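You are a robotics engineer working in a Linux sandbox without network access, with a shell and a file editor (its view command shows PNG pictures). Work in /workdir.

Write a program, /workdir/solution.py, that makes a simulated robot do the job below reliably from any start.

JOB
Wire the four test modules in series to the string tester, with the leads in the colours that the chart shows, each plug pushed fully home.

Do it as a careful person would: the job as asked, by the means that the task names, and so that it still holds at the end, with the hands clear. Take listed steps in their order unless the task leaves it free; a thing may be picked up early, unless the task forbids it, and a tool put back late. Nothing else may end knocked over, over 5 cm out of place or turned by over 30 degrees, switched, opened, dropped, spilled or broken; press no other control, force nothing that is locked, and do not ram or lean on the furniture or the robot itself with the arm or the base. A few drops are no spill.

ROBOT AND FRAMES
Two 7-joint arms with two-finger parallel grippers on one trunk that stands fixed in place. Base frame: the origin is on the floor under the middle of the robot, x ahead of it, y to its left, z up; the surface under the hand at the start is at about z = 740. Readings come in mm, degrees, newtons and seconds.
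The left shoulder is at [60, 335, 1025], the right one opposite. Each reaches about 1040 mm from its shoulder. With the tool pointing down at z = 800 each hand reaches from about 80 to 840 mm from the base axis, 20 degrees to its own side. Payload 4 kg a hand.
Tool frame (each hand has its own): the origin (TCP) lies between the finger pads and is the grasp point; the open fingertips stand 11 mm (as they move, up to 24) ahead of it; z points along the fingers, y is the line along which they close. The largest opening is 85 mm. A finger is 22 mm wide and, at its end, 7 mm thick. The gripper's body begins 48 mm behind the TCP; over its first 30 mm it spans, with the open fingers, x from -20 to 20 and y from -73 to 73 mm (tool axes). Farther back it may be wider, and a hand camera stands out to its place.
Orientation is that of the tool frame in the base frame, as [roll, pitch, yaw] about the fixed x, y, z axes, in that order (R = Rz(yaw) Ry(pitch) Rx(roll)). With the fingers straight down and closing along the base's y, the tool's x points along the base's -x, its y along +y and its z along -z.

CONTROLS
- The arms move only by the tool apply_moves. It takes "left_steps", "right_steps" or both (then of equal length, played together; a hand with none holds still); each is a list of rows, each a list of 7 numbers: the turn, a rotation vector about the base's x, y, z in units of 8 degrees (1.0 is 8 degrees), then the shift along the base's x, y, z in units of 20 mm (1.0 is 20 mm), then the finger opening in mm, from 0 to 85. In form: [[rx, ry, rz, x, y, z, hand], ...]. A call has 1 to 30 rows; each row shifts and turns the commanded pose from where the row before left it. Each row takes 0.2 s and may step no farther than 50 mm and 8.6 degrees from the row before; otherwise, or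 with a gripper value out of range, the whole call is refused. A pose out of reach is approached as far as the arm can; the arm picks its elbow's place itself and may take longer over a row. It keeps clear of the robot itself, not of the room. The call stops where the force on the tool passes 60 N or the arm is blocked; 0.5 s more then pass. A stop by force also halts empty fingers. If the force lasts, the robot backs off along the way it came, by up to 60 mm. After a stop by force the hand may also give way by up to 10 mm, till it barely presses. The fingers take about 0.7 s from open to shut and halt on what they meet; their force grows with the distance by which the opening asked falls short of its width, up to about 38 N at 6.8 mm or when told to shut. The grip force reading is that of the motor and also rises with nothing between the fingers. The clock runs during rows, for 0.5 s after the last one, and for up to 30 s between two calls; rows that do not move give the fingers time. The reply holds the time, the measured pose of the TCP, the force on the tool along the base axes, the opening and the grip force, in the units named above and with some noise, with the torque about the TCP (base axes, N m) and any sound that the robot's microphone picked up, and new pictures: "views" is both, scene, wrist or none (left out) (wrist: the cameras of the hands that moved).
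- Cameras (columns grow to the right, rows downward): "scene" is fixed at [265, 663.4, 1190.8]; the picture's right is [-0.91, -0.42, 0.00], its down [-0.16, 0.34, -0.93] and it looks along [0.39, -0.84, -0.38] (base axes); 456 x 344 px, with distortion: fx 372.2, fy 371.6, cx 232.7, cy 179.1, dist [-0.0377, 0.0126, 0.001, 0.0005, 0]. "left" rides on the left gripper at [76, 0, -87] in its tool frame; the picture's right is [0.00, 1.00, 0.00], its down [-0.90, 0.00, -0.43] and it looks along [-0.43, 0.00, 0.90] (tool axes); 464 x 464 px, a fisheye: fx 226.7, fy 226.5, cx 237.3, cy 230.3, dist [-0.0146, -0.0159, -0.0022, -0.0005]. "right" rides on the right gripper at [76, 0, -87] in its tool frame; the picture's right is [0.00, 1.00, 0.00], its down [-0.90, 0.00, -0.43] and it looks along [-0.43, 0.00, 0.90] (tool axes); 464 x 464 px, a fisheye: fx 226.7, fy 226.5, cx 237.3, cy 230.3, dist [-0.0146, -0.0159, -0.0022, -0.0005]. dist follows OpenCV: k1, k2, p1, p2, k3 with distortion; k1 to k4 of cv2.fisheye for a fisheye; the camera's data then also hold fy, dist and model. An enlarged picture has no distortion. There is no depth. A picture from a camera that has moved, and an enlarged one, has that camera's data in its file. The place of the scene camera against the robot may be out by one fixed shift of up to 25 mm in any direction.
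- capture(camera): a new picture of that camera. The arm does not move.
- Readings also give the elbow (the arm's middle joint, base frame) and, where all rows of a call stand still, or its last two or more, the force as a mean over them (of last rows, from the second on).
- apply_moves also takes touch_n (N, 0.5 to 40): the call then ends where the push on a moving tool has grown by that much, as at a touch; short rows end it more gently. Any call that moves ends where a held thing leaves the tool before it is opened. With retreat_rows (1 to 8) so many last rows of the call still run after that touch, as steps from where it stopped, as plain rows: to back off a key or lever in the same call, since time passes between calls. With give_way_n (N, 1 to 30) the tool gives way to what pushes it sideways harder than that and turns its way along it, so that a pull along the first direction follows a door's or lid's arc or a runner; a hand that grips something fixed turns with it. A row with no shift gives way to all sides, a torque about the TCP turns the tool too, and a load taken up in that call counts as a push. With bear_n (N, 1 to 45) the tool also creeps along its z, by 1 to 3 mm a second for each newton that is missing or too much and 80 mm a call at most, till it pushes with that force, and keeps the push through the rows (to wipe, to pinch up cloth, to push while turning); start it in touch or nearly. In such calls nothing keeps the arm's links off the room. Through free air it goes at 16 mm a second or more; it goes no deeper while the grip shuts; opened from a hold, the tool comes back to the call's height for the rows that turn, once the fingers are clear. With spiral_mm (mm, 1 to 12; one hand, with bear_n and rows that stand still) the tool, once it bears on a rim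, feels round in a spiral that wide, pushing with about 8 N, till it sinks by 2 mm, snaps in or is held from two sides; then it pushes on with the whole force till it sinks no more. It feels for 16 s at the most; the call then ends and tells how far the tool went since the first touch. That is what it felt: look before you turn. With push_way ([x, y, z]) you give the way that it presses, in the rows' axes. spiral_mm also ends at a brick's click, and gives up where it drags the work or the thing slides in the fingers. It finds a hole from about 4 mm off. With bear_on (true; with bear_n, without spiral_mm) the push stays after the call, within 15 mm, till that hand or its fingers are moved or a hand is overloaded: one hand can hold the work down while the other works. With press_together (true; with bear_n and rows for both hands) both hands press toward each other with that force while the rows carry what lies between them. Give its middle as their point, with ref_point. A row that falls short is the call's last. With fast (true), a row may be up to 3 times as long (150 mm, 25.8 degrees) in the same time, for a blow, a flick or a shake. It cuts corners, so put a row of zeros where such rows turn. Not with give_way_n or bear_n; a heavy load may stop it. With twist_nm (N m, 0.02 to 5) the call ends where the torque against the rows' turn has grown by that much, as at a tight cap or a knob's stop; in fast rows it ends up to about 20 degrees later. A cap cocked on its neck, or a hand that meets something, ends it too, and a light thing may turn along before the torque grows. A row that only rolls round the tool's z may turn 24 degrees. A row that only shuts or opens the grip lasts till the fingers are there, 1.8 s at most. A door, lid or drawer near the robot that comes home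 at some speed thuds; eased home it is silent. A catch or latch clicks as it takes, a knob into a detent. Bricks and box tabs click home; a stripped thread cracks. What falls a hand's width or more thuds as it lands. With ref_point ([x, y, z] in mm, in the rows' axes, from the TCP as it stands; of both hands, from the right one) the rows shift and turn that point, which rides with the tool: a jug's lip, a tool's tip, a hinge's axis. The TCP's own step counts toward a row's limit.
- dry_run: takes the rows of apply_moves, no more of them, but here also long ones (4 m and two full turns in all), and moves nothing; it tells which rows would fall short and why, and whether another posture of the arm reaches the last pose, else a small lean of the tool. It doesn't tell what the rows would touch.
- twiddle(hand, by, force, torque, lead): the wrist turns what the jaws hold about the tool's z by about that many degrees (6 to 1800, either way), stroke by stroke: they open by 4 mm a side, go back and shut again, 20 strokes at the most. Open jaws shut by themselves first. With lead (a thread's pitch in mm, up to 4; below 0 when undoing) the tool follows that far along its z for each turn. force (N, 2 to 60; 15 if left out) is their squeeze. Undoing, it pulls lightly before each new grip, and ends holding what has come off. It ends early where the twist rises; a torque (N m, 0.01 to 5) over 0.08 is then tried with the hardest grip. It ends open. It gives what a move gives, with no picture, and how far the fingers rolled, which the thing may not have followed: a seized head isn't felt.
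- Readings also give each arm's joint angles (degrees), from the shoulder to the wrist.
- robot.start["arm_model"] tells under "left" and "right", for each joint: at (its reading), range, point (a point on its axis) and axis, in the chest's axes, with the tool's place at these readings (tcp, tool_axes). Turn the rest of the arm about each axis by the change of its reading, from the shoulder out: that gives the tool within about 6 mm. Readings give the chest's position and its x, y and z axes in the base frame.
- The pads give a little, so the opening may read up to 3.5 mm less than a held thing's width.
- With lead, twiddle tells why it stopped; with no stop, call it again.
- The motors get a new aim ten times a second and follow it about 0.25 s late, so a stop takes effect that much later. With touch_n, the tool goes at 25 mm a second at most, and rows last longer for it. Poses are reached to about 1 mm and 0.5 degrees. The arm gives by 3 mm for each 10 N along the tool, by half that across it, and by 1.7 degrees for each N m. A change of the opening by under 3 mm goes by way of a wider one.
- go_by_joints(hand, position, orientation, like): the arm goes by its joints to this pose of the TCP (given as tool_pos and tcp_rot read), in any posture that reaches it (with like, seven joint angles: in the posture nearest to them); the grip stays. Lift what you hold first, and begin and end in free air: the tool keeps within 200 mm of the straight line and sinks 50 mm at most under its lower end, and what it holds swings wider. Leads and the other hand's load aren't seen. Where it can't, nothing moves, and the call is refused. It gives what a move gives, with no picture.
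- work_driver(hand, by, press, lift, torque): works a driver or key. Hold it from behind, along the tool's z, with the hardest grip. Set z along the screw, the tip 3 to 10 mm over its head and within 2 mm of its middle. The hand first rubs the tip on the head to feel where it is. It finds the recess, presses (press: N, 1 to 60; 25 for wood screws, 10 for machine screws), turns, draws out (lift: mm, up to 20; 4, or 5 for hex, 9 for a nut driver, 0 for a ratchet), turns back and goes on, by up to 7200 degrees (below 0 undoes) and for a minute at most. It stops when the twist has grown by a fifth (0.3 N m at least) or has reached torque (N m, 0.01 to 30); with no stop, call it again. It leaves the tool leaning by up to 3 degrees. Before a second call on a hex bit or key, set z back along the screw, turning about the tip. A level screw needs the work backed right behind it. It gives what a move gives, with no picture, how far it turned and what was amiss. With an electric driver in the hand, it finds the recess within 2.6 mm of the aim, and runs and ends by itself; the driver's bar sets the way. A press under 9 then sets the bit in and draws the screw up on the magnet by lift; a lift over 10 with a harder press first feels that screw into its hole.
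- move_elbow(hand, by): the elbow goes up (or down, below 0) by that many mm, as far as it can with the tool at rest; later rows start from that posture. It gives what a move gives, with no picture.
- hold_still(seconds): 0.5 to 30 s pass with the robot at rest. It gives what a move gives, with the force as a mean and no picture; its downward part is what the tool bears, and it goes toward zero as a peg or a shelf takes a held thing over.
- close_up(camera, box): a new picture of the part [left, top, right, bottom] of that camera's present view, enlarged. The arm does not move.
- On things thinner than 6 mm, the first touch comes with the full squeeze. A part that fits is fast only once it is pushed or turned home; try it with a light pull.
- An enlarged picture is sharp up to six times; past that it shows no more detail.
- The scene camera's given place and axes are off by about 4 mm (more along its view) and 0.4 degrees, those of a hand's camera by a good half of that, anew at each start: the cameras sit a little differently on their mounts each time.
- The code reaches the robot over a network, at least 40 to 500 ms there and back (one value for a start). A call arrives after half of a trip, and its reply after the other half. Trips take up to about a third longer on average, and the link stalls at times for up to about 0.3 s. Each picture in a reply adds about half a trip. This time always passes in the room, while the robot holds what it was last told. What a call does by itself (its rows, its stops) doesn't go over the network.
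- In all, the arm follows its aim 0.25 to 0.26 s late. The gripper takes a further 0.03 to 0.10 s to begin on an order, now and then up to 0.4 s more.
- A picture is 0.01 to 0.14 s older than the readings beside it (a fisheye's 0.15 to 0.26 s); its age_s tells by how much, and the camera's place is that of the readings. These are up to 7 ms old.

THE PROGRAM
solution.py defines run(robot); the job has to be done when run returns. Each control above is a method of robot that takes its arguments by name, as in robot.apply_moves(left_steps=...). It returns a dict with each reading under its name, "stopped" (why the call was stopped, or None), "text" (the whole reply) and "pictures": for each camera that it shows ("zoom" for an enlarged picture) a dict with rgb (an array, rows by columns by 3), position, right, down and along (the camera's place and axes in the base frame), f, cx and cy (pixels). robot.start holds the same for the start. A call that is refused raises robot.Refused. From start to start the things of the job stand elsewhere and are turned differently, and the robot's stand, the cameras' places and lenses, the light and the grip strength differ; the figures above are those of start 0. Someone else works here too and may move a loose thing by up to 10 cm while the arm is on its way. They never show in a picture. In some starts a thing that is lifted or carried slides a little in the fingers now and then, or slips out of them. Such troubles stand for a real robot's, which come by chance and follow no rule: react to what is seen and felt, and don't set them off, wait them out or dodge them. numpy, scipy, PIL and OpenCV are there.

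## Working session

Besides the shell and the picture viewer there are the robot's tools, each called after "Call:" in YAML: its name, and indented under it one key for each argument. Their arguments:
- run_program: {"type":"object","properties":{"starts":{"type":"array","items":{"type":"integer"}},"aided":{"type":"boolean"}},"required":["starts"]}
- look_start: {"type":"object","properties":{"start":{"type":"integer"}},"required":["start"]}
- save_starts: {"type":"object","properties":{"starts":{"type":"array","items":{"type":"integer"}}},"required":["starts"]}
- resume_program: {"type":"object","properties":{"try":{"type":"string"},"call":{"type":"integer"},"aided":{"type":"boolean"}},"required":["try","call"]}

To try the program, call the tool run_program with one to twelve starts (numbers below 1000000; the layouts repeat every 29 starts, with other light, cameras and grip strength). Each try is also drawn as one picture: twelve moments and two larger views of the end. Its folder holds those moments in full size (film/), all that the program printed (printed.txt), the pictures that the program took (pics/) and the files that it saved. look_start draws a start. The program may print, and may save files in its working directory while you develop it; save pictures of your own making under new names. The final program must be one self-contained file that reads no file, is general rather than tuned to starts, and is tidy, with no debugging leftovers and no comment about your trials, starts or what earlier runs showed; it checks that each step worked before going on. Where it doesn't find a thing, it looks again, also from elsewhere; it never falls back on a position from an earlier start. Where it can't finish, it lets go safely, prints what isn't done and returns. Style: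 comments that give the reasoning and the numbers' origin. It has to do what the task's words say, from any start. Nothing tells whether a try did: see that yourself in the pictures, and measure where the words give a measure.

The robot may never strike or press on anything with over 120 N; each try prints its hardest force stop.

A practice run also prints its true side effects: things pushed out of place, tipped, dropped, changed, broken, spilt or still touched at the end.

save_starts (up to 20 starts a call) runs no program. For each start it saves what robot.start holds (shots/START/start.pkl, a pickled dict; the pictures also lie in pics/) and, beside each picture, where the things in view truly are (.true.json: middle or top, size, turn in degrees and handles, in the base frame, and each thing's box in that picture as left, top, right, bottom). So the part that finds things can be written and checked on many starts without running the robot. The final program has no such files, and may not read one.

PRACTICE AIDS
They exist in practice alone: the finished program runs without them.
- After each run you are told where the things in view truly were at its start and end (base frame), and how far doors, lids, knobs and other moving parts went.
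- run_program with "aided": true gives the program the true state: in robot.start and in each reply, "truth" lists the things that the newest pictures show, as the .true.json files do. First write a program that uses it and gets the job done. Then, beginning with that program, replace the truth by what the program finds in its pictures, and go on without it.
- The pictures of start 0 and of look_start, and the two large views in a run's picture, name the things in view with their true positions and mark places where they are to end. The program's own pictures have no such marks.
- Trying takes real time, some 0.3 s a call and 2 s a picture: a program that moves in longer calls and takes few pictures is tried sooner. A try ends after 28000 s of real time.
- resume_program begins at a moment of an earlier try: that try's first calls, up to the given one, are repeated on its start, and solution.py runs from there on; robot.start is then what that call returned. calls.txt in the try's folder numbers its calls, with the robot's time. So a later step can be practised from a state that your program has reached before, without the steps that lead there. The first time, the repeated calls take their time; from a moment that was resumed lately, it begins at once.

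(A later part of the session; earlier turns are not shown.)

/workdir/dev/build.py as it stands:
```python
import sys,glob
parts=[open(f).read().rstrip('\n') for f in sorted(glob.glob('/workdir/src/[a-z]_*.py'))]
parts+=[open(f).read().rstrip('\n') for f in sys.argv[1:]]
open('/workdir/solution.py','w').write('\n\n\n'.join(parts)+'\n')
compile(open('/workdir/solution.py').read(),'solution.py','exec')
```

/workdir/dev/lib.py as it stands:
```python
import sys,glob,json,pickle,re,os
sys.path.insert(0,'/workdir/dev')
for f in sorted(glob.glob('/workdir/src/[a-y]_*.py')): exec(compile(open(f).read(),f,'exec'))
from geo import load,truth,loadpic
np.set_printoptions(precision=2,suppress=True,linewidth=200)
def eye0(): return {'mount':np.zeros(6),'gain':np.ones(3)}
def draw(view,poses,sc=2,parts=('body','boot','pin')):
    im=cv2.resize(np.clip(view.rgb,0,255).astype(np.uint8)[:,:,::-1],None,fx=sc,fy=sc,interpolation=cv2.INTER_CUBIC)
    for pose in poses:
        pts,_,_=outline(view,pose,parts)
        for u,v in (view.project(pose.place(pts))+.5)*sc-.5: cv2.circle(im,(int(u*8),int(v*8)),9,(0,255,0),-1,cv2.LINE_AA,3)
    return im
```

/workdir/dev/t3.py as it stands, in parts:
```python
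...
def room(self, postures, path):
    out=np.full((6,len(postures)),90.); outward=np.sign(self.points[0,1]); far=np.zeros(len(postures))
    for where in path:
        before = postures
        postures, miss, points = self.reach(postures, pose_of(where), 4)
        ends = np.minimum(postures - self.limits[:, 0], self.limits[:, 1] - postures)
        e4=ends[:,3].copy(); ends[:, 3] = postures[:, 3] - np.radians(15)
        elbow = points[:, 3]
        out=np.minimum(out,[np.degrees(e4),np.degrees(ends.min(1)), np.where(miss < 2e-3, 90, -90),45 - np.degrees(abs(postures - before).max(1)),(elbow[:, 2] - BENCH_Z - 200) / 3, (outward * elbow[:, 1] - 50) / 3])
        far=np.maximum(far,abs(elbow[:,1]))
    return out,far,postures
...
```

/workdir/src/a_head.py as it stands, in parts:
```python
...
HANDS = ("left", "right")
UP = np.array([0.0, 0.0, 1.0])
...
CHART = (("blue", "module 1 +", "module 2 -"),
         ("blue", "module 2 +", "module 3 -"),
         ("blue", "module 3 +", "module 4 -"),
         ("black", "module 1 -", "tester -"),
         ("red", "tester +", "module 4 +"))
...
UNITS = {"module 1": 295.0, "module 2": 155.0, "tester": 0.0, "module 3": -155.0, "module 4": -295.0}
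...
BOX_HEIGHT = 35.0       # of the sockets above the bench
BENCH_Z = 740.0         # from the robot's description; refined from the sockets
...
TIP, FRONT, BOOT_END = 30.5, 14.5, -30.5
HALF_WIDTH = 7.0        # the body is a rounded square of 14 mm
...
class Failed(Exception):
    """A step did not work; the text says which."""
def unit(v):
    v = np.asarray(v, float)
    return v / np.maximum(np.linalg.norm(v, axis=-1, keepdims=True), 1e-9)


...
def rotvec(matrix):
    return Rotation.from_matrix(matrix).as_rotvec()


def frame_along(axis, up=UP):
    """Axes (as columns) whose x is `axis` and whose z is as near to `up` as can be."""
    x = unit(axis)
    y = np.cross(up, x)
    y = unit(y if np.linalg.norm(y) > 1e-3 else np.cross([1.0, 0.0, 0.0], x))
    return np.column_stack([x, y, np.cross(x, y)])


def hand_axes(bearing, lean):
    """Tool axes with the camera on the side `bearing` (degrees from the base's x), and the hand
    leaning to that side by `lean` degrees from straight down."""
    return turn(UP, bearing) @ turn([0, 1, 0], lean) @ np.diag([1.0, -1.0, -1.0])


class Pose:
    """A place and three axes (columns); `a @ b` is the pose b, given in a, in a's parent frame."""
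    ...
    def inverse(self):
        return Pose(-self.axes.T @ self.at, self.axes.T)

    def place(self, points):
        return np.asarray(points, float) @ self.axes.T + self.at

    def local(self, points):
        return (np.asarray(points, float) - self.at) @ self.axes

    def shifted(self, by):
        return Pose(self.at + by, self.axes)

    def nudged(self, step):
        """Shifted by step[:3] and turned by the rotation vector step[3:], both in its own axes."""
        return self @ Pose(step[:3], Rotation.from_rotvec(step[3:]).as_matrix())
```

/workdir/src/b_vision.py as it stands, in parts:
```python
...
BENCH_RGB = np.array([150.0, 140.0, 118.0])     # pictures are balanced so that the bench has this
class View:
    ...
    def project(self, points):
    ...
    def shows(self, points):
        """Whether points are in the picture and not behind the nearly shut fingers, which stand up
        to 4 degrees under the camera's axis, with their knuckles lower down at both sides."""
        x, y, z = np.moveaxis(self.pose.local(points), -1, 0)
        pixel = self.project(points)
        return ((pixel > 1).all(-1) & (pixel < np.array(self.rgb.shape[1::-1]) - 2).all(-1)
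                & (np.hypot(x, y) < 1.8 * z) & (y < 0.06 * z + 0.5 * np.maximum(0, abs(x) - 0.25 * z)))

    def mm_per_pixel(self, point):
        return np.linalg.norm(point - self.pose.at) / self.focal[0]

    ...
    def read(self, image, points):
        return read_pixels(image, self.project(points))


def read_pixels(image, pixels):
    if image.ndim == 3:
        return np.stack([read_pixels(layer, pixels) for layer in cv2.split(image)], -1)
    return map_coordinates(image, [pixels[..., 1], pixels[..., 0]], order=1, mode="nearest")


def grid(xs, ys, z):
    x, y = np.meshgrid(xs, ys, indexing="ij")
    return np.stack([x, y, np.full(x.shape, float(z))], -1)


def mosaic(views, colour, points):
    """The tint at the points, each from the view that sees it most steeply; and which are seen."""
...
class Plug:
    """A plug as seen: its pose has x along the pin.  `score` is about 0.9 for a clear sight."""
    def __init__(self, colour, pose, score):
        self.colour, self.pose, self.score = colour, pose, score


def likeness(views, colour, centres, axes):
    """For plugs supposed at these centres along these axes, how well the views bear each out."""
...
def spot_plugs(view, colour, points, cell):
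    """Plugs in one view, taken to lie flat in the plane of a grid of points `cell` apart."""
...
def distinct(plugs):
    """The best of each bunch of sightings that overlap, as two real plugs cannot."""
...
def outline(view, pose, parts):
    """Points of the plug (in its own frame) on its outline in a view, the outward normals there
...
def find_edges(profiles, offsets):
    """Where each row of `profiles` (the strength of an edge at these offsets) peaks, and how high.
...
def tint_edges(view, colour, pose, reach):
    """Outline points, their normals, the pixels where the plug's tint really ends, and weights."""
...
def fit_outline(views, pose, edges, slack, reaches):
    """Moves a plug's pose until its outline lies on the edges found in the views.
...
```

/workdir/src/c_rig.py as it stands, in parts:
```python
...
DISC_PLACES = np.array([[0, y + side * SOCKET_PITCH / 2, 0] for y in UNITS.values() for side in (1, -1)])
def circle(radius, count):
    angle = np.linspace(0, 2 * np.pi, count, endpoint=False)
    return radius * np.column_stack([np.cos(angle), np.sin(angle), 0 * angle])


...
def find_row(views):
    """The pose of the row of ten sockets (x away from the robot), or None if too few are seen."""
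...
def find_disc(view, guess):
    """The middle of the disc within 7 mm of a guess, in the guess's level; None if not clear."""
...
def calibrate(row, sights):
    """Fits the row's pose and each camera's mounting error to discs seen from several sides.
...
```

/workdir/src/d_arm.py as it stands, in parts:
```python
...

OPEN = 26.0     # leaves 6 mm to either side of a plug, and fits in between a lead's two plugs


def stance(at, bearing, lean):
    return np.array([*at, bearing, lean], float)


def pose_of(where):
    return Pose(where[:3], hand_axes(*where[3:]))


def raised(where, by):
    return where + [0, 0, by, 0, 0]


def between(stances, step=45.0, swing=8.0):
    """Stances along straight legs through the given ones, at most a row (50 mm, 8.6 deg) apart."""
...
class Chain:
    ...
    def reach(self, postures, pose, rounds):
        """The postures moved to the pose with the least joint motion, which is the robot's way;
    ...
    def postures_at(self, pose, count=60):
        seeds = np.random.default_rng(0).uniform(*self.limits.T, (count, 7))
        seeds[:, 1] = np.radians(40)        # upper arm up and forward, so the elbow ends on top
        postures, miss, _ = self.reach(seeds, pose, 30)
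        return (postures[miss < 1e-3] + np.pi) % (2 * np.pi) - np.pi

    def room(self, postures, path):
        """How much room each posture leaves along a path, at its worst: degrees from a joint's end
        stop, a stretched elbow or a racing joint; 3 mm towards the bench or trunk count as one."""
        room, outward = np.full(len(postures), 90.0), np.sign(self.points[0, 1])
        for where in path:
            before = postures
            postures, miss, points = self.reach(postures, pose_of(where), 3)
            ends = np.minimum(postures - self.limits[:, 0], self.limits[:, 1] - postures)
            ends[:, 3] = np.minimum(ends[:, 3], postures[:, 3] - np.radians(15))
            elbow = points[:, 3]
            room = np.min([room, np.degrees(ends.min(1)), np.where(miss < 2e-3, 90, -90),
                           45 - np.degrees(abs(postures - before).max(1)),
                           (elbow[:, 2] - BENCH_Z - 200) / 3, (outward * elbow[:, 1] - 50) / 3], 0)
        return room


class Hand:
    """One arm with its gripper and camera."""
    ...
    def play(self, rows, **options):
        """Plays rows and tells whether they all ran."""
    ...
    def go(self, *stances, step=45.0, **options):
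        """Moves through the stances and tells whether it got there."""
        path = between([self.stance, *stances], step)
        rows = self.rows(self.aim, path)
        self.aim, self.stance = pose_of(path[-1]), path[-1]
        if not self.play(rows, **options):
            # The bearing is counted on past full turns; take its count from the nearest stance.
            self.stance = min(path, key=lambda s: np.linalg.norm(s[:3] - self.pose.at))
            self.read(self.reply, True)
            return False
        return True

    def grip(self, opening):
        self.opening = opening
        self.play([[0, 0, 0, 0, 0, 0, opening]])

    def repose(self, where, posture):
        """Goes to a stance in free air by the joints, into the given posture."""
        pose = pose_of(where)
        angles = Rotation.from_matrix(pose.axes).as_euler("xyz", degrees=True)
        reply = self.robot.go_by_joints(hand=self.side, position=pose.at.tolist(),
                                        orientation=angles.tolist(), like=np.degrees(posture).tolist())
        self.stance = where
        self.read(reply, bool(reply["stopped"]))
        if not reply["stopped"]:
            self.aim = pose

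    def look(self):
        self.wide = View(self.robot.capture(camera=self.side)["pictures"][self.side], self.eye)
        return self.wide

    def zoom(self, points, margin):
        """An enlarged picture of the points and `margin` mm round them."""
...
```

View /workdir/view/a.png

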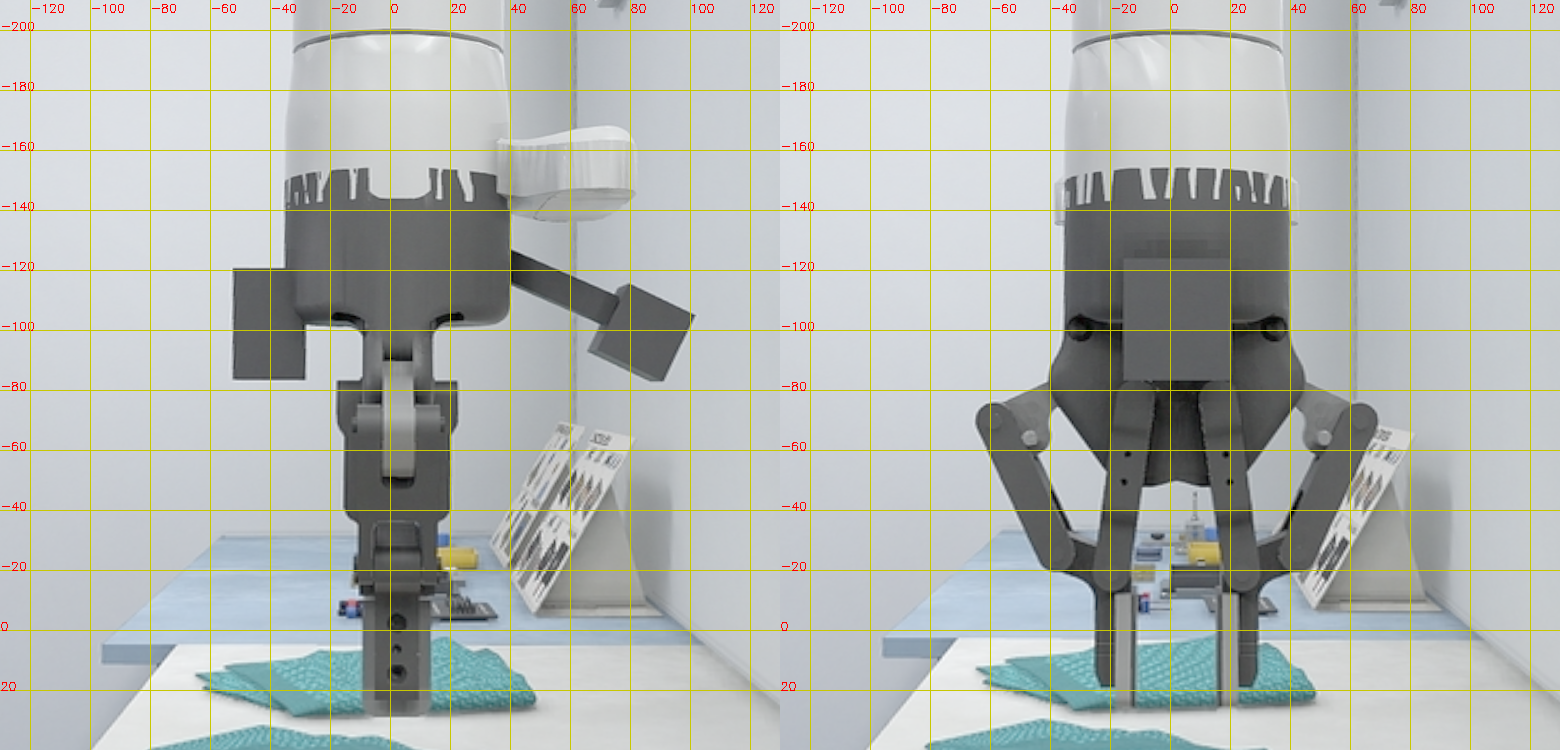

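```bash
cd /workdir && cat >> src/b_vision.py <<'EOF'


def pitched(bearing, pitch):
    bearing, pitch = np.radians(bearing), np.radians(pitch)
    return np.stack([np.cos(bearing) * np.cos(pitch), np.sin(bearing) * np.cos(pitch),
                     np.sin(pitch) + 0 * bearing], -1)


def angles_of(axis):
    """The bearing and the pitch of a unit vector, in degrees."""
    return np.degrees(np.arctan2(axis[1], axis[0])), np.degrees(np.arcsin(np.clip(axis[2], -1, 1)))


# How a loose plug may lie: (height of its middle over the bench, pitch of its pin).  It lies flat,
# or its cable holds the boot up, or it is on top of a unit.
LIES = ((7, 0), (12, -20), (23, -45), (42, 0), (30, -70), (50, -30), (20, 20), (70, -45))


def measure_plug(views, sighting, bench, trusted=False):
    """The pose of a plug from enlarged views, the newest last; its score is then the share of its
    outline that they bear out.  A sighting that isn't trusted may be wrong in height and pitch, and
    end for end."""
    colour, view, rng = sighting.colour, views[-1], np.random.default_rng(0)
    bearing, pitch = angles_of(sighting.pose.axes[:, 0])
    ray = sighting.pose.at - views[0].pose.at
    lies = [(sighting.pose.at[2] - bench, pitch)] if trusted else []
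    best = Plug(colour, sighting.pose, 0.0)
    for height, pitch in lies + list(LIES):
        centre = sighting.pose.at + ray * (bench + height - sighting.pose.at[2]) / ray[2]
        heading = bearing
        for spread in (1.0, 0.5, 0.2):
            centres = centre + rng.normal(size=(400, 3)) * [5 * spread, 5 * spread, 0]
            headings = heading + rng.normal(size=400) * 18 * spread
            if spread == 1.0 and not trusted:
                headings[::2] += 180
            score = likeness([view], colour, centres, pitched(headings, pitch))
            top = np.argsort(-score)[:12]
            top = top[abs(headings[top] - headings[top[0]]) < 60]
            centre, heading = centres[top].mean(0), headings[top].mean()
        if score.max() < 0.35:
            continue
        pose, share, _ = fit_outline(views, Pose(centre, frame_along(pitched(heading, pitch))),
                                     lambda v, p, reach: tint_edges(v, colour, p, reach),
                                     [5, 5, 5, 0.3, 0.2, 0.2], [4, 3, 2, 1.2, 1])
        if share > best.score and pose.at[2] > bench + 2:
            best = Plug(colour, pose, share)
        if best.score > 0.85:
            break
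    return best


def held_edges(view, colour, pose, reach):
    """Like tint_edges for a plug between the fingers, whose bright pin counts as well."""
    points, normals, _ = outline(view, pose, ("body", "boot", "pin"))
    scale = view.mm_per_pixel(pose.at)
    offsets = np.linspace(-1, 1, 31) * reach / scale
    pixels = view.project(pose.place(points))
    line = pixels[:, None] + offsets[:, None] * normals[:, None]
    inner, outer = line - 1.5 * normals[:, None], line + 1.5 * normals[:, None]
    tint, rgb = view.tint(colour), cv2.GaussianBlur(view.rgb, (0, 0), 1.0)
    contrast = np.linalg.norm(read_pixels(rgb, inner) - read_pixels(rgb, outer), axis=-1) / 100
    strength = np.where(points[:, :1] > FRONT - 1, contrast,
                        read_pixels(tint, inner) - read_pixels(tint, outer))
    shift, drop = find_edges(strength, offsets)
    free = view.shows(pose.place(points)) | (abs(points[:, 1]) < 4.5)       # not against a pad
    return points, normals, pixels + shift[:, None] * normals, np.clip(drop / 0.2, 0, 1) * free


def measure_held(view, colour, expected):
    """The pose of a plug in the fingers and the share of its outline that bears it out.  The pads
    keep it in the plane between them, so it can only slide and tip in that plane."""
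    best = expected, 0.0
    for along, pitch in itertools.product((0, 5, -5), (0, 0.15, -0.15, 0.35, -0.35)):
        pose, share, _ = fit_outline([view], expected.nudged([along, 0, 0, 0, pitch, 0]),
                                     lambda v, p, reach: held_edges(v, colour, p, reach),
                                     [3, 0.7, 3, 0.1, 0.08, 0.02], [3, 2, 1, 0.6, 0.6])
        if share > best[1]:
            best = pose, share
        if share > 0.85:
            break
    return best
EOF
cat >> src/c_rig.py <<'EOF'


def _boxes(spacing, *boxes):
    points = np.vstack([list(itertools.product(*(np.linspace(a, b, int((b - a) / spacing) + 2)
                                                 for a, b in box))) for box in boxes])
    return np.vstack([points, points * [1, -1, 1]])


# The hand in its tool frame, opened for a plug, as one camera sees the other hand: pads and
# fingers; then knuckles, body, camera and wrist.
HAND_POINTS = np.vstack([
    _boxes(5, ((-11, 11), (13, 19.5), (-13, 23)), ((-11, 11), (20, 27), (-15, 17))),
    _boxes(11, ((-15, 15), (0, 45), (-35, -14)), ((-19, 19), (0, 58), (-55, -35)),
           ((-21, 21), (0, 69), (-80, -55)), ((62, 92), (0, 18), (-95, -81))),
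    _boxes(20, ((-56, 42), (0, 43), (-135, -80)), ((42, 103), (0, 18), (-125, -97)),
           ((-45, 84), (0, 48), (-175, -135)), ((-50, 50), (0, 50), (-340, -175)))])


class Rig:
    """The row of units on the bench, and the plugs that are in it."""

    def __init__(self, row, redness):
        self.row, self.bench = row, row.at[2] - BOX_HEIGHT
        self.sockets, self.seated = {}, {}
        for name, places, red in zip(UNITS, row.place(DISC_PLACES).reshape(-1, 2, 3), redness.reshape(-1, 2)):
            self.sockets[name + " +"], self.sockets[name + " -"] = places[np.argsort(-red)]

    def seat(self, socket):
        """The pose of a plug that is fully home: its body stands on the disc."""
        return Pose(self.sockets[socket] + FRONT * UP, frame_along(-UP, -self.row.axes[:, 0]))

    def heights(self, points, plugs=()):
        """The top of what is under each point, with 2 mm to spare all round."""
        x, y, _ = self.row.local(points).T
        top = np.full(len(points), -BOX_HEIGHT)
        top[abs(y) > 430] = 15                          # things on the tables to either side
        # The boxes are 60 mm deep; behind them panels and display rise by up to 45 degrees.
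        top = np.where((abs(y) < 362) & (x > -32), np.clip(x - 30, 0, 85), top)
        top[x > 150] = 1000                             # the wall
        top += self.row.at[2]
        for socket in self.seated:
            near = np.linalg.norm((points - self.sockets[socket])[:, :2], axis=1) < 13
            top[near] = self.row.at[2] + 55             # the plug and the stiff start of its cable
        for plug in plugs:
            near = (abs(plug.pose.local(points)[:, :2]) < [21, 8.5]).all(1)
            top[near] = np.maximum(top[near], plug.pose.at[2] + HALF_WIDTH)
        return top

    def clearance(self, path, plugs=()):
        """How far the hand stays above everything along a path of stances."""
        points = np.vstack([pose_of(where).place(HAND_POINTS) for where in path])
        points = points[points[:, 2] < self.row.at[2] + 300]
        return (points[:, 2] - self.heights(points, plugs)).min(initial=300.0)
EOF
python3 - <<'EOF'
p='/workdir/src/d_arm.py'; s=open(p).read()
s=s.replace('''        rows = self.rows(self.aim, path)
''','''        # Two rows at rest, as the arm lags and a picture is up to 0.26 s older than its place.
        rows = self.rows(self.aim, path + path[-1:] * (0 if options else 2))
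''')
s=s.replace("postures, miss, points = self.reach(postures, pose_of(where), 3)","postures, miss, points = self.reach(postures, pose_of(where), 4)")
s=s.replace("(outward * elbow[:, 1] - 50) / 3","outward * elbow[:, 1] / 3")
open(p,'w').write(s)
EOF
cat > src/e_job.py <<'EOF'
# ---------------------------------------------------------------------------------- the job

def hold(angle, bite):
    """A plug's pose in the tool frame with the fingers at `angle` to its pin.

    The pads end 23 mm ahead of the TCP and are 22 mm wide.  Their lower corner passes the plug's
    axis by `bite`; the other stays 4 mm behind its front, to clear the unit when the plug is home."""
    s, c = np.sin(np.radians(angle)), np.cos(np.radians(angle))
    axes = np.array([[-s, 0, -c], [0, -1, 0], [c, 0, -s]])
    return Pose(-axes @ [FRONT - 4 - 23 * c - 11 * s, 0, 23 * s + 11 * c - bite], axes)


def stance_for(held, centre, bearing, pitch):
    """The stance with its camera to `bearing` that puts a held plug at a place and a pitch."""
    pin = held.axes[:, 0]
    lean = pitch + np.degrees(np.arctan2(pin[2], -pin[0]))
    return stance(centre - hand_axes(bearing, lean) @ held.at, bearing, lean)


class Plan:
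    """One way for a hand to take a plug to its socket."""

    def __init__(self, rig, hand, plug, socket, angle, bite, near, skew):
        self.hand, self.plug, self.socket, self.choice = hand, plug, socket, (angle, bite, near, skew)
        self.held = hold(angle, bite)
        bearing, pitch = angles_of(plug.pose.axes[:, 0])
        bearing = (bearing + 180 - near + 180) % 360 - 180 + near
        self.grasp = stance_for(self.held, plug.pose.at, bearing, pitch)
        self.look = raised(self.grasp, 65)      # from here the whole plug shows above the fingers
        self.lifted = raised(self.grasp, 45)
        self.facing = 360 + angles_of(rig.row.axes[:, 0])[0] + skew
        self.home = rig.seat(socket).at
        # Half way up and over the bare bench, which is a plain ground to measure the plug against.
        self.show = stance_for(self.held, self.home + rig.row.axes @ [-105, 0, 45], self.facing, -55)
        self.post = post(rig, hand)

    def seated(self, held):
        return stance_for(held, self.home, self.facing, -90)

    def way_out(self, where):
        """Back along the fingers till they are clear of the plug, then up and away."""
        back = where - [*(45 * hand_axes(*where[3:])[:, 2]), 0, 0]
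        return [back, back + [-35, 0, 60, 0, 35], self.post]

    def route(self):
        seated = self.seated(self.held)
        return [raised(self.look, 40), self.look, self.grasp, self.lifted, self.show,
                raised(seated, 45), seated, *self.way_out(seated)]


def post(rig, hand):
    """Where a hand waits: its camera then takes in its half of the bench and the sockets."""
    return stance(rig.row.place([-200, 210 * hand.outward, 175]), 360, 0)


def apart(a, b):
    """How unlike two sightings of plugs are; about 1 for 30 mm or 45 degrees."""
    return (np.linalg.norm((a.pose.at - b.pose.at)[:2]) / 30
            + np.linalg.norm(a.pose.axes[:, 0] - b.pose.axes[:, 0]) / 0.8)


def pairings(plugs):
    if not plugs:
        yield []
    for other in plugs[1:]:
        for rest in pairings([p for p in plugs[1:] if p is not other]):
            yield [(plugs[0], other)] + rest


class Job:
    def __init__(self, robot):
        self.robot, self.hands = robot, [Hand(robot, side) for side in HANDS]
        self.rig, self.views, self.loose, self.blue_pairs = None, [], [], []

    # ------------------------------------------------------------------------------ setting up

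    def set_up(self):
        """Finds the sockets and calibrates both cameras on them."""
        for ahead in (480, 560, 400):
            for hand in self.hands:
                hand.travel(stance([ahead, 210 * hand.outward, BENCH_Z + 230], 360, -8))
                view = hand.look()
                # Most of what lies under the hand is bare bench.
                patch = grid(np.arange(0, 160, 8), np.arange(0, 260, 8) * hand.outward, BENCH_Z)
                bench = np.median(view.read(view.rgb, patch + [ahead, 0, 0]).reshape(-1, 3), 0)
                hand.eye["gain"] = hand.eye["gain"] * BENCH_RGB / bench
                view.rgb *= (BENCH_RGB / bench).astype(np.float32)
            row = find_row([hand.wide for hand in self.hands])
            if row is not None:
                break
        else:
            raise Failed("the row of sockets was not found")
        sights, redness = [], [[] for _ in DISC_PLACES]
        for hand in self.hands:
            side, discs = hand.outward, row.place(DISC_PLACES)
            ours = discs[::side][:6]
            # From above, from the side and from the front, which is how plugs go in.
            for where, aim in ((hand.stance, ours),
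                               (stance(row.place([-60, 290 * side, 120]), 360 - 70 * side, 10), ours[:4]),
                               (stance(row.place([-60, 190 * side, 100]), 360, -45), ours[1:5])):
                hand.travel(where)
                view = hand.zoom(aim, 35)
                for number, guess in enumerate(discs):
                    middle = find_disc(view, guess)
                    if middle is not None:
                        sights.append((hand.side, view, number, view.project(middle)))
                        redness[number].append(view.read(view.tint("red"), middle + circle(7, 12)).mean())
            hand.travel(stance(row.place([-200, 210 * side, 175]), 360, 0))
        row, mounts = calibrate(row, sights)
        for hand in self.hands:
            hand.eye["mount"] = mounts[hand.side]
        # A disc that lay under a cable counts as half red, so its unit's other disc decides.
        self.rig = Rig(row, np.array([np.mean(seen or [0.5]) for seen in redness]))

    # ------------------------------------------------------------------------------ looking

    def survey(self, colours, shift=(0, 0, 0)):
        """Lists the loose plugs of these colours, as many as are not yet in a socket."""
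        rig, self.views, self.loose = self.rig, [], []
        for hand in self.hands:
            hand.travel(post(rig, hand) + [*shift, 0, 0])
        self.views = [hand.look() for hand in self.hands]
        for colour in colours:
            found = []
            for hand, view in zip(self.hands, self.views):
                points = rig.row.place(grid(np.arange(-340, 90, 2.0), np.arange(-90, 500, 2.0) * hand.outward, 0))
                points = grid(np.arange(points[..., 0].min(), points[..., 0].max(), 2.0),
                              np.arange(points[..., 1].min(), points[..., 1].max(), 2.0), rig.bench + HALF_WIDTH)
                for plug in spot_plugs(view, colour, points, 2.0):
                    if not any(self.in_line(view, plug, rig.seat(socket)) for socket in rig.seated):
                        # Discs and solar cells look a little like plugs.
                        plug.score -= 0.15 * (rig.row.local(plug.pose.at)[0] > -25)
                        found.append(plug)
            wanted = sum(2 for link in CHART if link[0] == colour) - list(rig.seated.values()).count(colour)
            found, plugs = distinct(found), []
            for plug in found[:wanted + 4]:
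                if len(plugs) < wanted:
                    plug = plug if plug.score > 0.65 else self.examine(plug)
                    if plug.score > 0.55:
                        plugs = distinct(plugs + [plug])
            self.loose += plugs

    @staticmethod
    def in_line(view, plug, seat):
        """Whether a sighting is only the look of a seated plug from that view."""
        pixels = view.project(seat.place([[s, 0, 0] for s in range(-30, 15, 5)]))
        return np.linalg.norm(pixels - view.project(plug.pose.at), axis=1).min() * view.mm_per_pixel(seat.at) < 10

    def examine(self, plug):
        """The plug as an enlarged picture from the nearer hand shows it."""
        hand = min(self.hands, key=lambda hand: abs(hand.pose.at[1] - plug.pose.at[1]))
        view = hand.zoom(plug.pose.at, 55)
        plug = measure_plug([view], plug, self.rig.bench)
        plug.view = view
        return plug

    def clutter(self, plug):
        """The share of the room for the fingers, and of the plug itself, that other things cover."""
        beside = plug.pose.place([[s, t, -5] for s in range(-20, 17, 3) for t in (-20, -16, -12, 12, 16, 20)])
        on_top = plug.pose.place([[s, 0, 7] for s in range(-28, 15, 2)])
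        colours = {link[0] for link in CHART}
        return ((np.max([mosaic(self.views, c, beside)[0] for c in colours], 0) > 0.45).mean()
                + (mosaic(self.views, plug.colour, on_top)[0] < 0.45).mean())

    def pair_up(self, plugs):
        """The likeliest way to pair blue plugs into leads, and its cost.  A lead lies where it was
        last seen, or else with its two plugs side by side."""
        def cost(a, b):
            fresh = 1.5 + min(4, abs(np.linalg.norm(a.pose.at - b.pose.at) - 42) / 25
                              + np.linalg.norm(a.pose.axes[:, 0] - b.pose.axes[:, 0]) / 0.6)
            return min([fresh] + [min(2.5, apart(a, c)) + min(2.5, apart(b, d))
                                  for pair in self.blue_pairs for c, d in (pair, pair[::-1])])

        return min(((sum(cost(*pair) for pair in pairs), pairs) for pairs in pairings(plugs)),
                   key=lambda option: option[0])

    # ------------------------------------------------------------------------------ choosing

    def next_step(self, shift):
        """The plugs that could go in next, each with its socket, the best first."""
        rig = self.rig
        todo = [link for link in CHART if not all(socket in rig.seated for socket in link[1:])]
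        begun = [link for link in todo if any(socket in rig.seated for socket in link[1:])]
        self.survey(sorted({link[0] for link in todo}), shift)
        if begun:
            colour, *sockets = begun[0]
            plugs = [plug for plug in self.loose if plug.colour == colour]
            if len(plugs) != 2 * sum(link[0] == colour for link in todo) - 1:
                raise Failed(f"not all loose {colour} plugs were found")
            plug = min(plugs, key=lambda plug: self.pair_up([p for p in plugs if p is not plug])[0])
            if colour == "blue":
                self.blue_pairs = self.pair_up([p for p in plugs if p is not plug])[1]
            return [(plug, socket) for socket in sockets if socket not in rig.seated]
        options = []
        for colour in sorted({link[0] for link in todo}):
            links = [link for link in todo if link[0] == colour]
            plugs = [plug for plug in self.loose if plug.colour == colour]
            if len(plugs) != 2 * len(links):
                continue
            pairs = sorted(self.pair_up(plugs)[1], key=lambda pair: -pair[0].pose.at[1] - pair[1].pose.at[1])
            if colour == "blue":
                self.blue_pairs = pairs
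            for link, pair in zip(links, pairs):
                clutter = [self.clutter(plug) for plug in pair]
                bend = np.mean([plug.pose.place([-230, 0, 0]) for plug in pair], 0)
                for (first, second), socket in itertools.product(((0, 1), (1, 0)), link[1:]):
                    cost = (10 * clutter[first] + 5 * clutter[second]
                            + 0.3 * (pair[first].pose.at[0] < pair[second].pose.at[0])
                            + np.linalg.norm(bend - rig.sockets[socket]) / 400 - pair[first].pose.at[0] / 300)
                    options.append((cost, pair[first], socket))
        if not options:
            raise Failed("no lead was found with both its plugs")
        return [option[1:] for option in sorted(options, key=lambda option: option[0])]

    def fits(self, plan):
        """Whether the hand clears everything on its way down to the plug."""
        others = [plug for plug in self.loose if apart(plug, plan.plug) > 0.6]
        return self.rig.clearance(between([plan.look, plan.grasp], 20), others) > 1.0

    def plan(self, plug, socket):
        """The best plan for a plug, with the posture to begin it in."""
        side = self.rig.row.local((plug.pose.at + 2 * self.rig.sockets[socket]) / 3)[1]
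        best = None
        hands = sorted(self.hands, key=lambda hand: -hand.outward * side)
        for angle, hand, skew, near in itertools.product((66, 78, 54), hands, (0, 20), (300, 420)):
            plans = (Plan(self.rig, hand, plug, socket, angle, bite, near, -skew * hand.outward)
                     for bite in (4.5, 2.5))
            plan = next(filter(self.fits, plans), None)
            if plan is None:
                continue
            room, posture = hand.best_posture(plan.route())
            if best is None or room > best[0]:
                best = room, plan, posture
            if room > ROOM:
                break
        if best is None or best[0] < 0:
            raise Failed(f"the {plug.colour} plug lies where no hand can take it")
        return best[1:]

    # ------------------------------------------------------------------------------ one plug

    def make_way(self, plan):
        """Moves the idle hand aside, so that the hands stay 400 mm apart."""
        idle = self.hands[plan.hand is self.hands[0]]
        needed = max(idle.outward * where[1] for where in plan.route()) + 400
        if idle.outward * idle.stance[1] < needed - 30:
            idle.travel(stance([idle.stance[0] - 50, idle.outward * needed, idle.stance[2] + 30], 360, 0))

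    def pick(self, plan, first_view):
        """Looks at the plug from close by and grips it.  Gives the plan as it stands then."""
        hand, views = plan.hand, [first_view]
        for attempt in range(3):
            hand.must_go(*([] if attempt else [raised(plan.look, 40)]), plan.look)
            view = hand.zoom(plan.plug.pose.at, 45)
            plug = measure_plug(views + [view], plan.plug, self.rig.bench, trusted=True)
            if plug.score < 0.7:
                plug = max(plug, measure_plug([view], plan.plug, self.rig.bench, trusted=True),
                           key=lambda plug: plug.score)
            if plug.score < 0.55:
                raise Failed("the plug is no longer where it was seen")
            moved, views = apart(plug, plan.plug), []
            angle, bite, _, skew = plan.choice
            plans = (Plan(self.rig, hand, plug, plan.socket, angle, bite, plan.grasp[3], skew) for bite in (4.5, 2.5, 1.0))
            plan = next(filter(self.fits, plans), None)
            if plan is None:
                raise Failed("there is no room for the fingers")
            if moved < 0.5:
                break
        hand.must_go(raised(plan.grasp, 20))
        hand.go(plan.grasp, touch_n=8)
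        if hand.pose.at[2] > plan.grasp[2] + 3:
            raise Failed("the fingers came down on something")
        hand.grip(0)
        if not 12.5 < hand.width < 17:
            raise Failed(f"the fingers shut to {hand.width:.1f} mm, which is not a plug")
        return plan

    def look_in_hand(self, plan, held):
        """The plug's pose in the tool frame."""
        hand = plan.hand
        expected = hand.pose @ held
        view = hand.zoom(expected.place([[TIP, 0, 0], [BOOT_END, 0, 0]]), 12)
        pose, share = measure_held(view, plan.plug.colour, expected)
        if share < 0.55 or hand.width < 12.5:
            raise Failed("the plug does not sit well in the fingers")
        return hand.pose.inverse() @ pose

    def push_in(self, plan, held):
        """Sets the pin over the hole and pushes.  Tells whether the plug went home."""
        hand, seated = plan.hand, plan.seated(held)
        pin = TIP - FRONT
        hand.must_go(raised(seated, pin + 29), raised(seated, pin + 4))
        hand.play([[0] * 7] * 3, bear_n=20, spiral_mm=5, push_way=[0, 0, -1],
                  ref_point=(hand.pose.axes @ held.place([TIP, 0, 0])).tolist())
        proud = (hand.pose @ held).at[2] - plan.home[2]
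        return "snap" in hand.reply["text"] or abs(proud) < 1.5

    def proud(self, view, socket, colour):
        """By how much a plug stands out of its socket in a view; None if there is none to be seen."""
        seat = self.rig.seat(socket)
        fits = [fit_outline([view], seat.shifted(out * UP).nudged([0, 0, 0, roll, 0, 0]),
                            lambda v, p, reach: tint_edges(v, colour, p, reach),
                            [3, 0.4, 0.4, 0.4, 0.02, 0.02], [3, 2, 1, 1])
                for out, roll in ((0, 0), (0, np.pi / 4), (6, 0))]
        pose, share, _ = max(fits, key=lambda fit: fit[1])
        return pose.at[2] - seat.at[2] if share > 0.45 else None

    def wire(self, plug, socket):
        plug = plug if plug.view is not None else self.examine(plug)
        if plug.score < 0.55:
            raise Failed("what looked like a plug is none")
        plan, posture = self.plan(plug, socket)
        hand = plan.hand
        self.make_way(plan)
        hand.take_posture(posture)
        try:
            plan = self.pick(plan, plug.view)
        except Failed:
            hand.grip(OPEN)
            hand.go(raised(hand.stance, 90), plan.post)
            raise
        try:
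            held = plan.held
            hand.must_go(plan.lifted, plan.show)
            for attempt in range(3):
                held = self.look_in_hand(plan, held)
                if self.push_in(plan, held):
                    break
                hand.must_go(raised(plan.seated(held), 45), plan.show)
            else:
                raise Failed("the pin did not go in")
        except Failed:
            if hand.width > 8:
                hand.go(plan.lifted)
                hand.go(plan.grasp, touch_n=4)
            hand.grip(OPEN)
            hand.go(raised(hand.stance, 90), plan.post)
            raise
        hand.grip(OPEN)
        back, *away = plan.way_out(hand.stance)
        hand.go(back)
        proud = self.proud(hand.zoom(self.rig.seat(socket).place([-8, 0, 0]), 35), socket, plug.colour)
        hand.go(*away)
        if proud is None:
            raise Failed("the plug did not stay in")
        self.rig.seated[socket] = plug.colour

    def work(self):
        self.set_up()
        failures = 0
        while len(self.rig.seated) < 2 * len(CHART) and failures < 6:
            try:
                shift = ((0, 0, 0), (-50, 40, 0), (30, -50, 20))[failures % 3]
                plug, socket = self.next_step(shift)[0]
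                self.wire(plug, socket)
                print(f"{socket}: {plug.colour} plug is in")
                failures = 0
            except Failed as failure:
                print("trying again:", failure)
                failures += 1


def run(robot):
    job = Job(robot)
    try:
        job.work()
    except Failed as failure:
        print("stopped:", failure)
EOF
python3 - <<'EOF'
p='/workdir/src/d_arm.py'; s=open(p).read()
a=s.index("    def repose(self"); b=s.index("    def look(self)")
s=s[:a]+'''    def must_go(self, *stances):
        if not self.go(*stances):
            raise Failed(f"the {self.side} hand was stopped: {self.reply['stopped'] or 'out of reach'}")

    def best_posture(self, route):
        """The most room that a posture leaves for a route from here, and that posture; None stands
        for the present one, which is kept if it leaves enough."""
        path = between([self.stance, *route])
        present = self.chain.room(self.posture[None], path)[0]
        if present > ROOM:
            return present, None
        postures = self.chain.postures_at(self.aim)
        room = self.chain.room(postures, [self.stance] + path)
        if present >= room.max(initial=-180) - 2:
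            return present, None
        # Of postures that are about as good, the nearest is the quickest to get into.
        best = np.argmax(np.minimum(room, 2.5 * ROOM) - abs(postures - self.posture).max(1))
        return room[best], postures[best]

    def take_posture(self, posture, where=None):
        """Goes into a posture by the joints, with the hand in free air."""
        if posture is None:
            return
        where = self.stance if where is None else where
        pose = pose_of(where)
        angles = Rotation.from_matrix(pose.axes).as_euler("xyz", degrees=True)
        try:
            reply = self.robot.go_by_joints(hand=self.side, position=pose.at.tolist(),
                                            orientation=angles.tolist(), like=np.degrees(posture).tolist())
        except self.robot.Refused as refusal:
            raise Failed(f"the {self.side} arm cannot change its posture: {refusal}")
        self.stance, self.aim = where, pose
        self.read(reply, bool(reply["stopped"]))

    def travel(self, where):
        """Goes to a stance in free air: straight if the joints allow it, else by the joints."""
        if abs(where - self.stance).max() < 1:
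            return
        if self.chain.room(self.posture[None], between([self.stance, where]))[0] > 3 and self.go(where):
            return
        postures = self.chain.postures_at(pose_of(where))
        self.take_posture(postures[self.chain.room(postures, [where]).argmax()], where)
        self.must_go(where)

'''+s[b:]
s=s.replace('''in between a lead's two plugs
''','''in between a lead's two plugs
ROOM = 8.0      # degrees to spare at the joints, for the arm does not move quite as foreseen
''')
open(p,'w').write(s)
p='/workdir/src/b_vision.py'; s=open(p).read()
s=s.replace("self.colour, self.pose, self.score = colour, pose, score","self.colour, self.pose, self.score, self.view = colour, pose, score, None")
open(p,'w').write(s)
EOF
cat > dev/dbg.py <<'EOF'
# ---- debugging tail (never part of the final program)
import time as _time, json as _json, pickle as _pickle
np.set_printoptions(precision=2,suppress=True,linewidth=220)
_LOG=open('dbg.txt','w'); _T0=_time.time(); _S={'n':0,'clock':0,'truth':[]}
def _log(*a):
    print(f"[{_S['n']:3d} {_S['clock']:5.0f}s {_time.time()-_T0:5.0f}r]",*a,file=_LOG,flush=True)
def _pl(p):
    b,q=angles_of(p.pose.axes[:,0]); tt=[np.array(t['centre']) for t in _S['truth'] if t['name']==p.colour+' banana plug']
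    e=''
    if tt: t=min(tt,key=lambda t:np.linalg.norm(t-p.pose.at)); e=f" err{(p.pose.at-t).round(1)}"
    return f"{p.colour}{p.pose.at.round(1)} b{b:.0f} p{q:.0f} s{p.score:.2f}{e}"
class _Spy:
    def __init__(s,r): s._r=r; s.start=r.start; s.Refused=r.Refused
    def __getattr__(s,k):
        f=getattr(s._r,k)
        def g(**kw):
            try: o=f(**kw)
            except s._r.Refused as e: _log('REFUSED',k,e); raise
            _S['n']+=1; _S['clock']=o.get('clock',_S['clock'])
            if o.get('truth'): _S['truth']=o['truth']
            ex=[l[:200] for l in o['text'].split('\n') if any(w in l for w in('heard','stopped','out of reach','first touch','short','slid','left the'))]
            if ex: _log('   >>',k,' | '.join(ex))
            if k=='go_by_joints': _log('   joints',kw['hand'],np.round(kw['like']),'->',np.round(o[kw['hand']+'_joint angles']))
            for cam,p in (o.get('pictures') or {}).items():
                _S['pic']=_S.get('pic',0)+1
                cv2.imwrite(f"p{_S['n']:03d}.png",np.asarray(p['rgb'])[:,:,::-1])
                _json.dump({**{a:(np.asarray(b).tolist() if not isinstance(b,str) else b) for a,b in p.items() if a!='rgb'},'side':kw.get('camera'),'truth':o.get('truth'),'tool':[o.get(kw.get('camera','')+x) for x in('_tool_pos','_tcp_rot')]},open(f"p{_S['n']:03d}.json",'w'))
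            return o
        return g
def _wrap(cls,name,after):
    f=getattr(cls,name) if cls else globals()[name]
    def g(*a,**k):
        o=f(*a,**k); after(o,*a,**k); return o
    if cls: setattr(cls,name,g)
    else: globals()[name]=g
def _setup(o,j):
    _log('rig',j.rig.row.at,np.degrees(rotvec(j.rig.row.axes)),[h.eye['mount']*[1,1,1,57,57,57] for h in j.hands],{k:int(v[1]) for k,v in j.rig.sockets.items()})
    _pickle.dump(({h.side:h.eye for h in j.hands},j.rig.row.at,j.rig.row.axes),open('cal.pkl','wb'))
_wrap(Job,'set_up',_setup)
def _cal(o,row,sights):
    r=[]
    for side,v,n,px in sights:
        v.pose=v.given.nudged(o[1][side]); d=o[0].place(DISC_PLACES[n]); r.append(np.linalg.norm(v.project(d)-px)*v.mm_per_pixel(d))
    _log('cal',len(r),np.round(r,2))
_wrap(None,'calibrate',_cal)
_wrap(Job,'survey',lambda o,j,*a:_log('survey','; '.join(_pl(p) for p in j.loose)))
_wrap(None,'measure_plug',lambda o,v,*a,**k:_log('  measure',len(v),_pl(o)))
_wrap(Job,'next_step',lambda o,j,*a:_log('NEXT',_pl(o[0][0]),o[0][1],'clutter %.2f'%j.clutter(o[0][0])))
_wrap(Job,'plan',lambda o,j,*a:_log('  plan',o[0].hand.side,o[0].choice,o[0].grasp.round(),'repose' if o[1] is not None else ''))
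_wrap(Job,'pick',lambda o,j,*a:_log('  picked w',o.hand.width,'err',o.hand.pose.at-o.grasp[:3],o.choice))
def _held(o,v,c,e):
    _log('  held',e.local(o[0].at),np.degrees(rotvec(e.axes.T@o[0].axes)),'share %.2f'%o[1],_pl(Plug(c,o[0],0)))
_wrap(None,'measure_held',_held)
def _push(o,j,plan,held):
    h=plan.hand; P=h.pose@held
    _log('  push',o,'off',P.at-plan.home,'tilt',P.axes[:2,0]*57,'F',h.reply[h.side+'_force'],'w',h.width)
_wrap(Job,'push_in',_push)
_wrap(Job,'proud',lambda o,j,v,s,c:_log('  proud',s,o,[t['centre'] for t in _S['truth'] if 'plug' in t['name'] and np.linalg.norm(np.array(t['centre'])-j.rig.sockets[s])<40]))
_run=run; _print=print
def print(*a,**k):
    if 'file' in k: return _print(*a,**k)
    _log('PRINT',*a); _print(*a,**k)
def run(robot):
    r=_Spy(robot); _run(r)
    r.capture(camera='left'); r.capture(camera='right')
    _print('real',round(_time.time()-_T0),'cpu',round(_time.process_time()))
EOF
python3 dev/build.py dev/dbg.py && cd dev && cat > t6.py <<'EOF'
from lib import *
for a in (66,78):
    h=hold(a,4); print(np.linalg.det(h.axes)); s=stance_for(h,np.array([472,101,747.]),288.4,0); P=pose_of(s)@h; print(s,P.at,P.axes[:,0],P.axes[:,2])
    s=stance_for(h,np.array([697,215,789.5]),360,-90); P=pose_of(s)@h; print(s,P.at,P.axes[:,0])
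print(len(HAND_POINTS))
EOF
python3 t6.py
```

```text
-0.9999999999999999
[474.81  92.55 768.49 288.4   24.  ] [472. 101. 747.] [-0.32  0.95  0.  ] [ 0. -0.  1.]
[675.51 215.   798.4  360.   -66.  ] [697.  215.  789.5] [-0.  0. -1.]
-0.9999999999999999
[473.59  96.22 767.78 288.4   12.  ] [472. 101. 747.] [-0.32  0.95 -0.  ] [-0.  0.  1.]
[676.22 215.   794.54 360.   -78.  ] [697.  215.  789.5] [-0.  0. -1.]
2426
```

```bash
cd /workdir && sed -i 's/axes = np.array(\[\[-s, 0, -c\], \[0, -1, 0\], \[c, 0, -s\]\])/axes = np.array([[-s, 0, -c], [0, 1, 0], [c, 0, -s]])/' src/e_job.py && python3 - <<'EOF'
p='/workdir/src/e_job.py'; s=open(p).read()
s=s.replace('''(0, 20), (300, 420)):
''','''(0, 20), (360, 240, 480)):
''').replace('''            if plan is None:
                continue
            room, posture''','''            if plan is None or (near != 360 and abs(plan.grasp[3] - 360) <= 180):
                continue
            room, posture''').replace("(360, 240, 480)","(360, 310, 410)")
open(p,'w').write(s)
EOF
python3 dev/build.py dev/dbg.py
```

```text
(no output)
```

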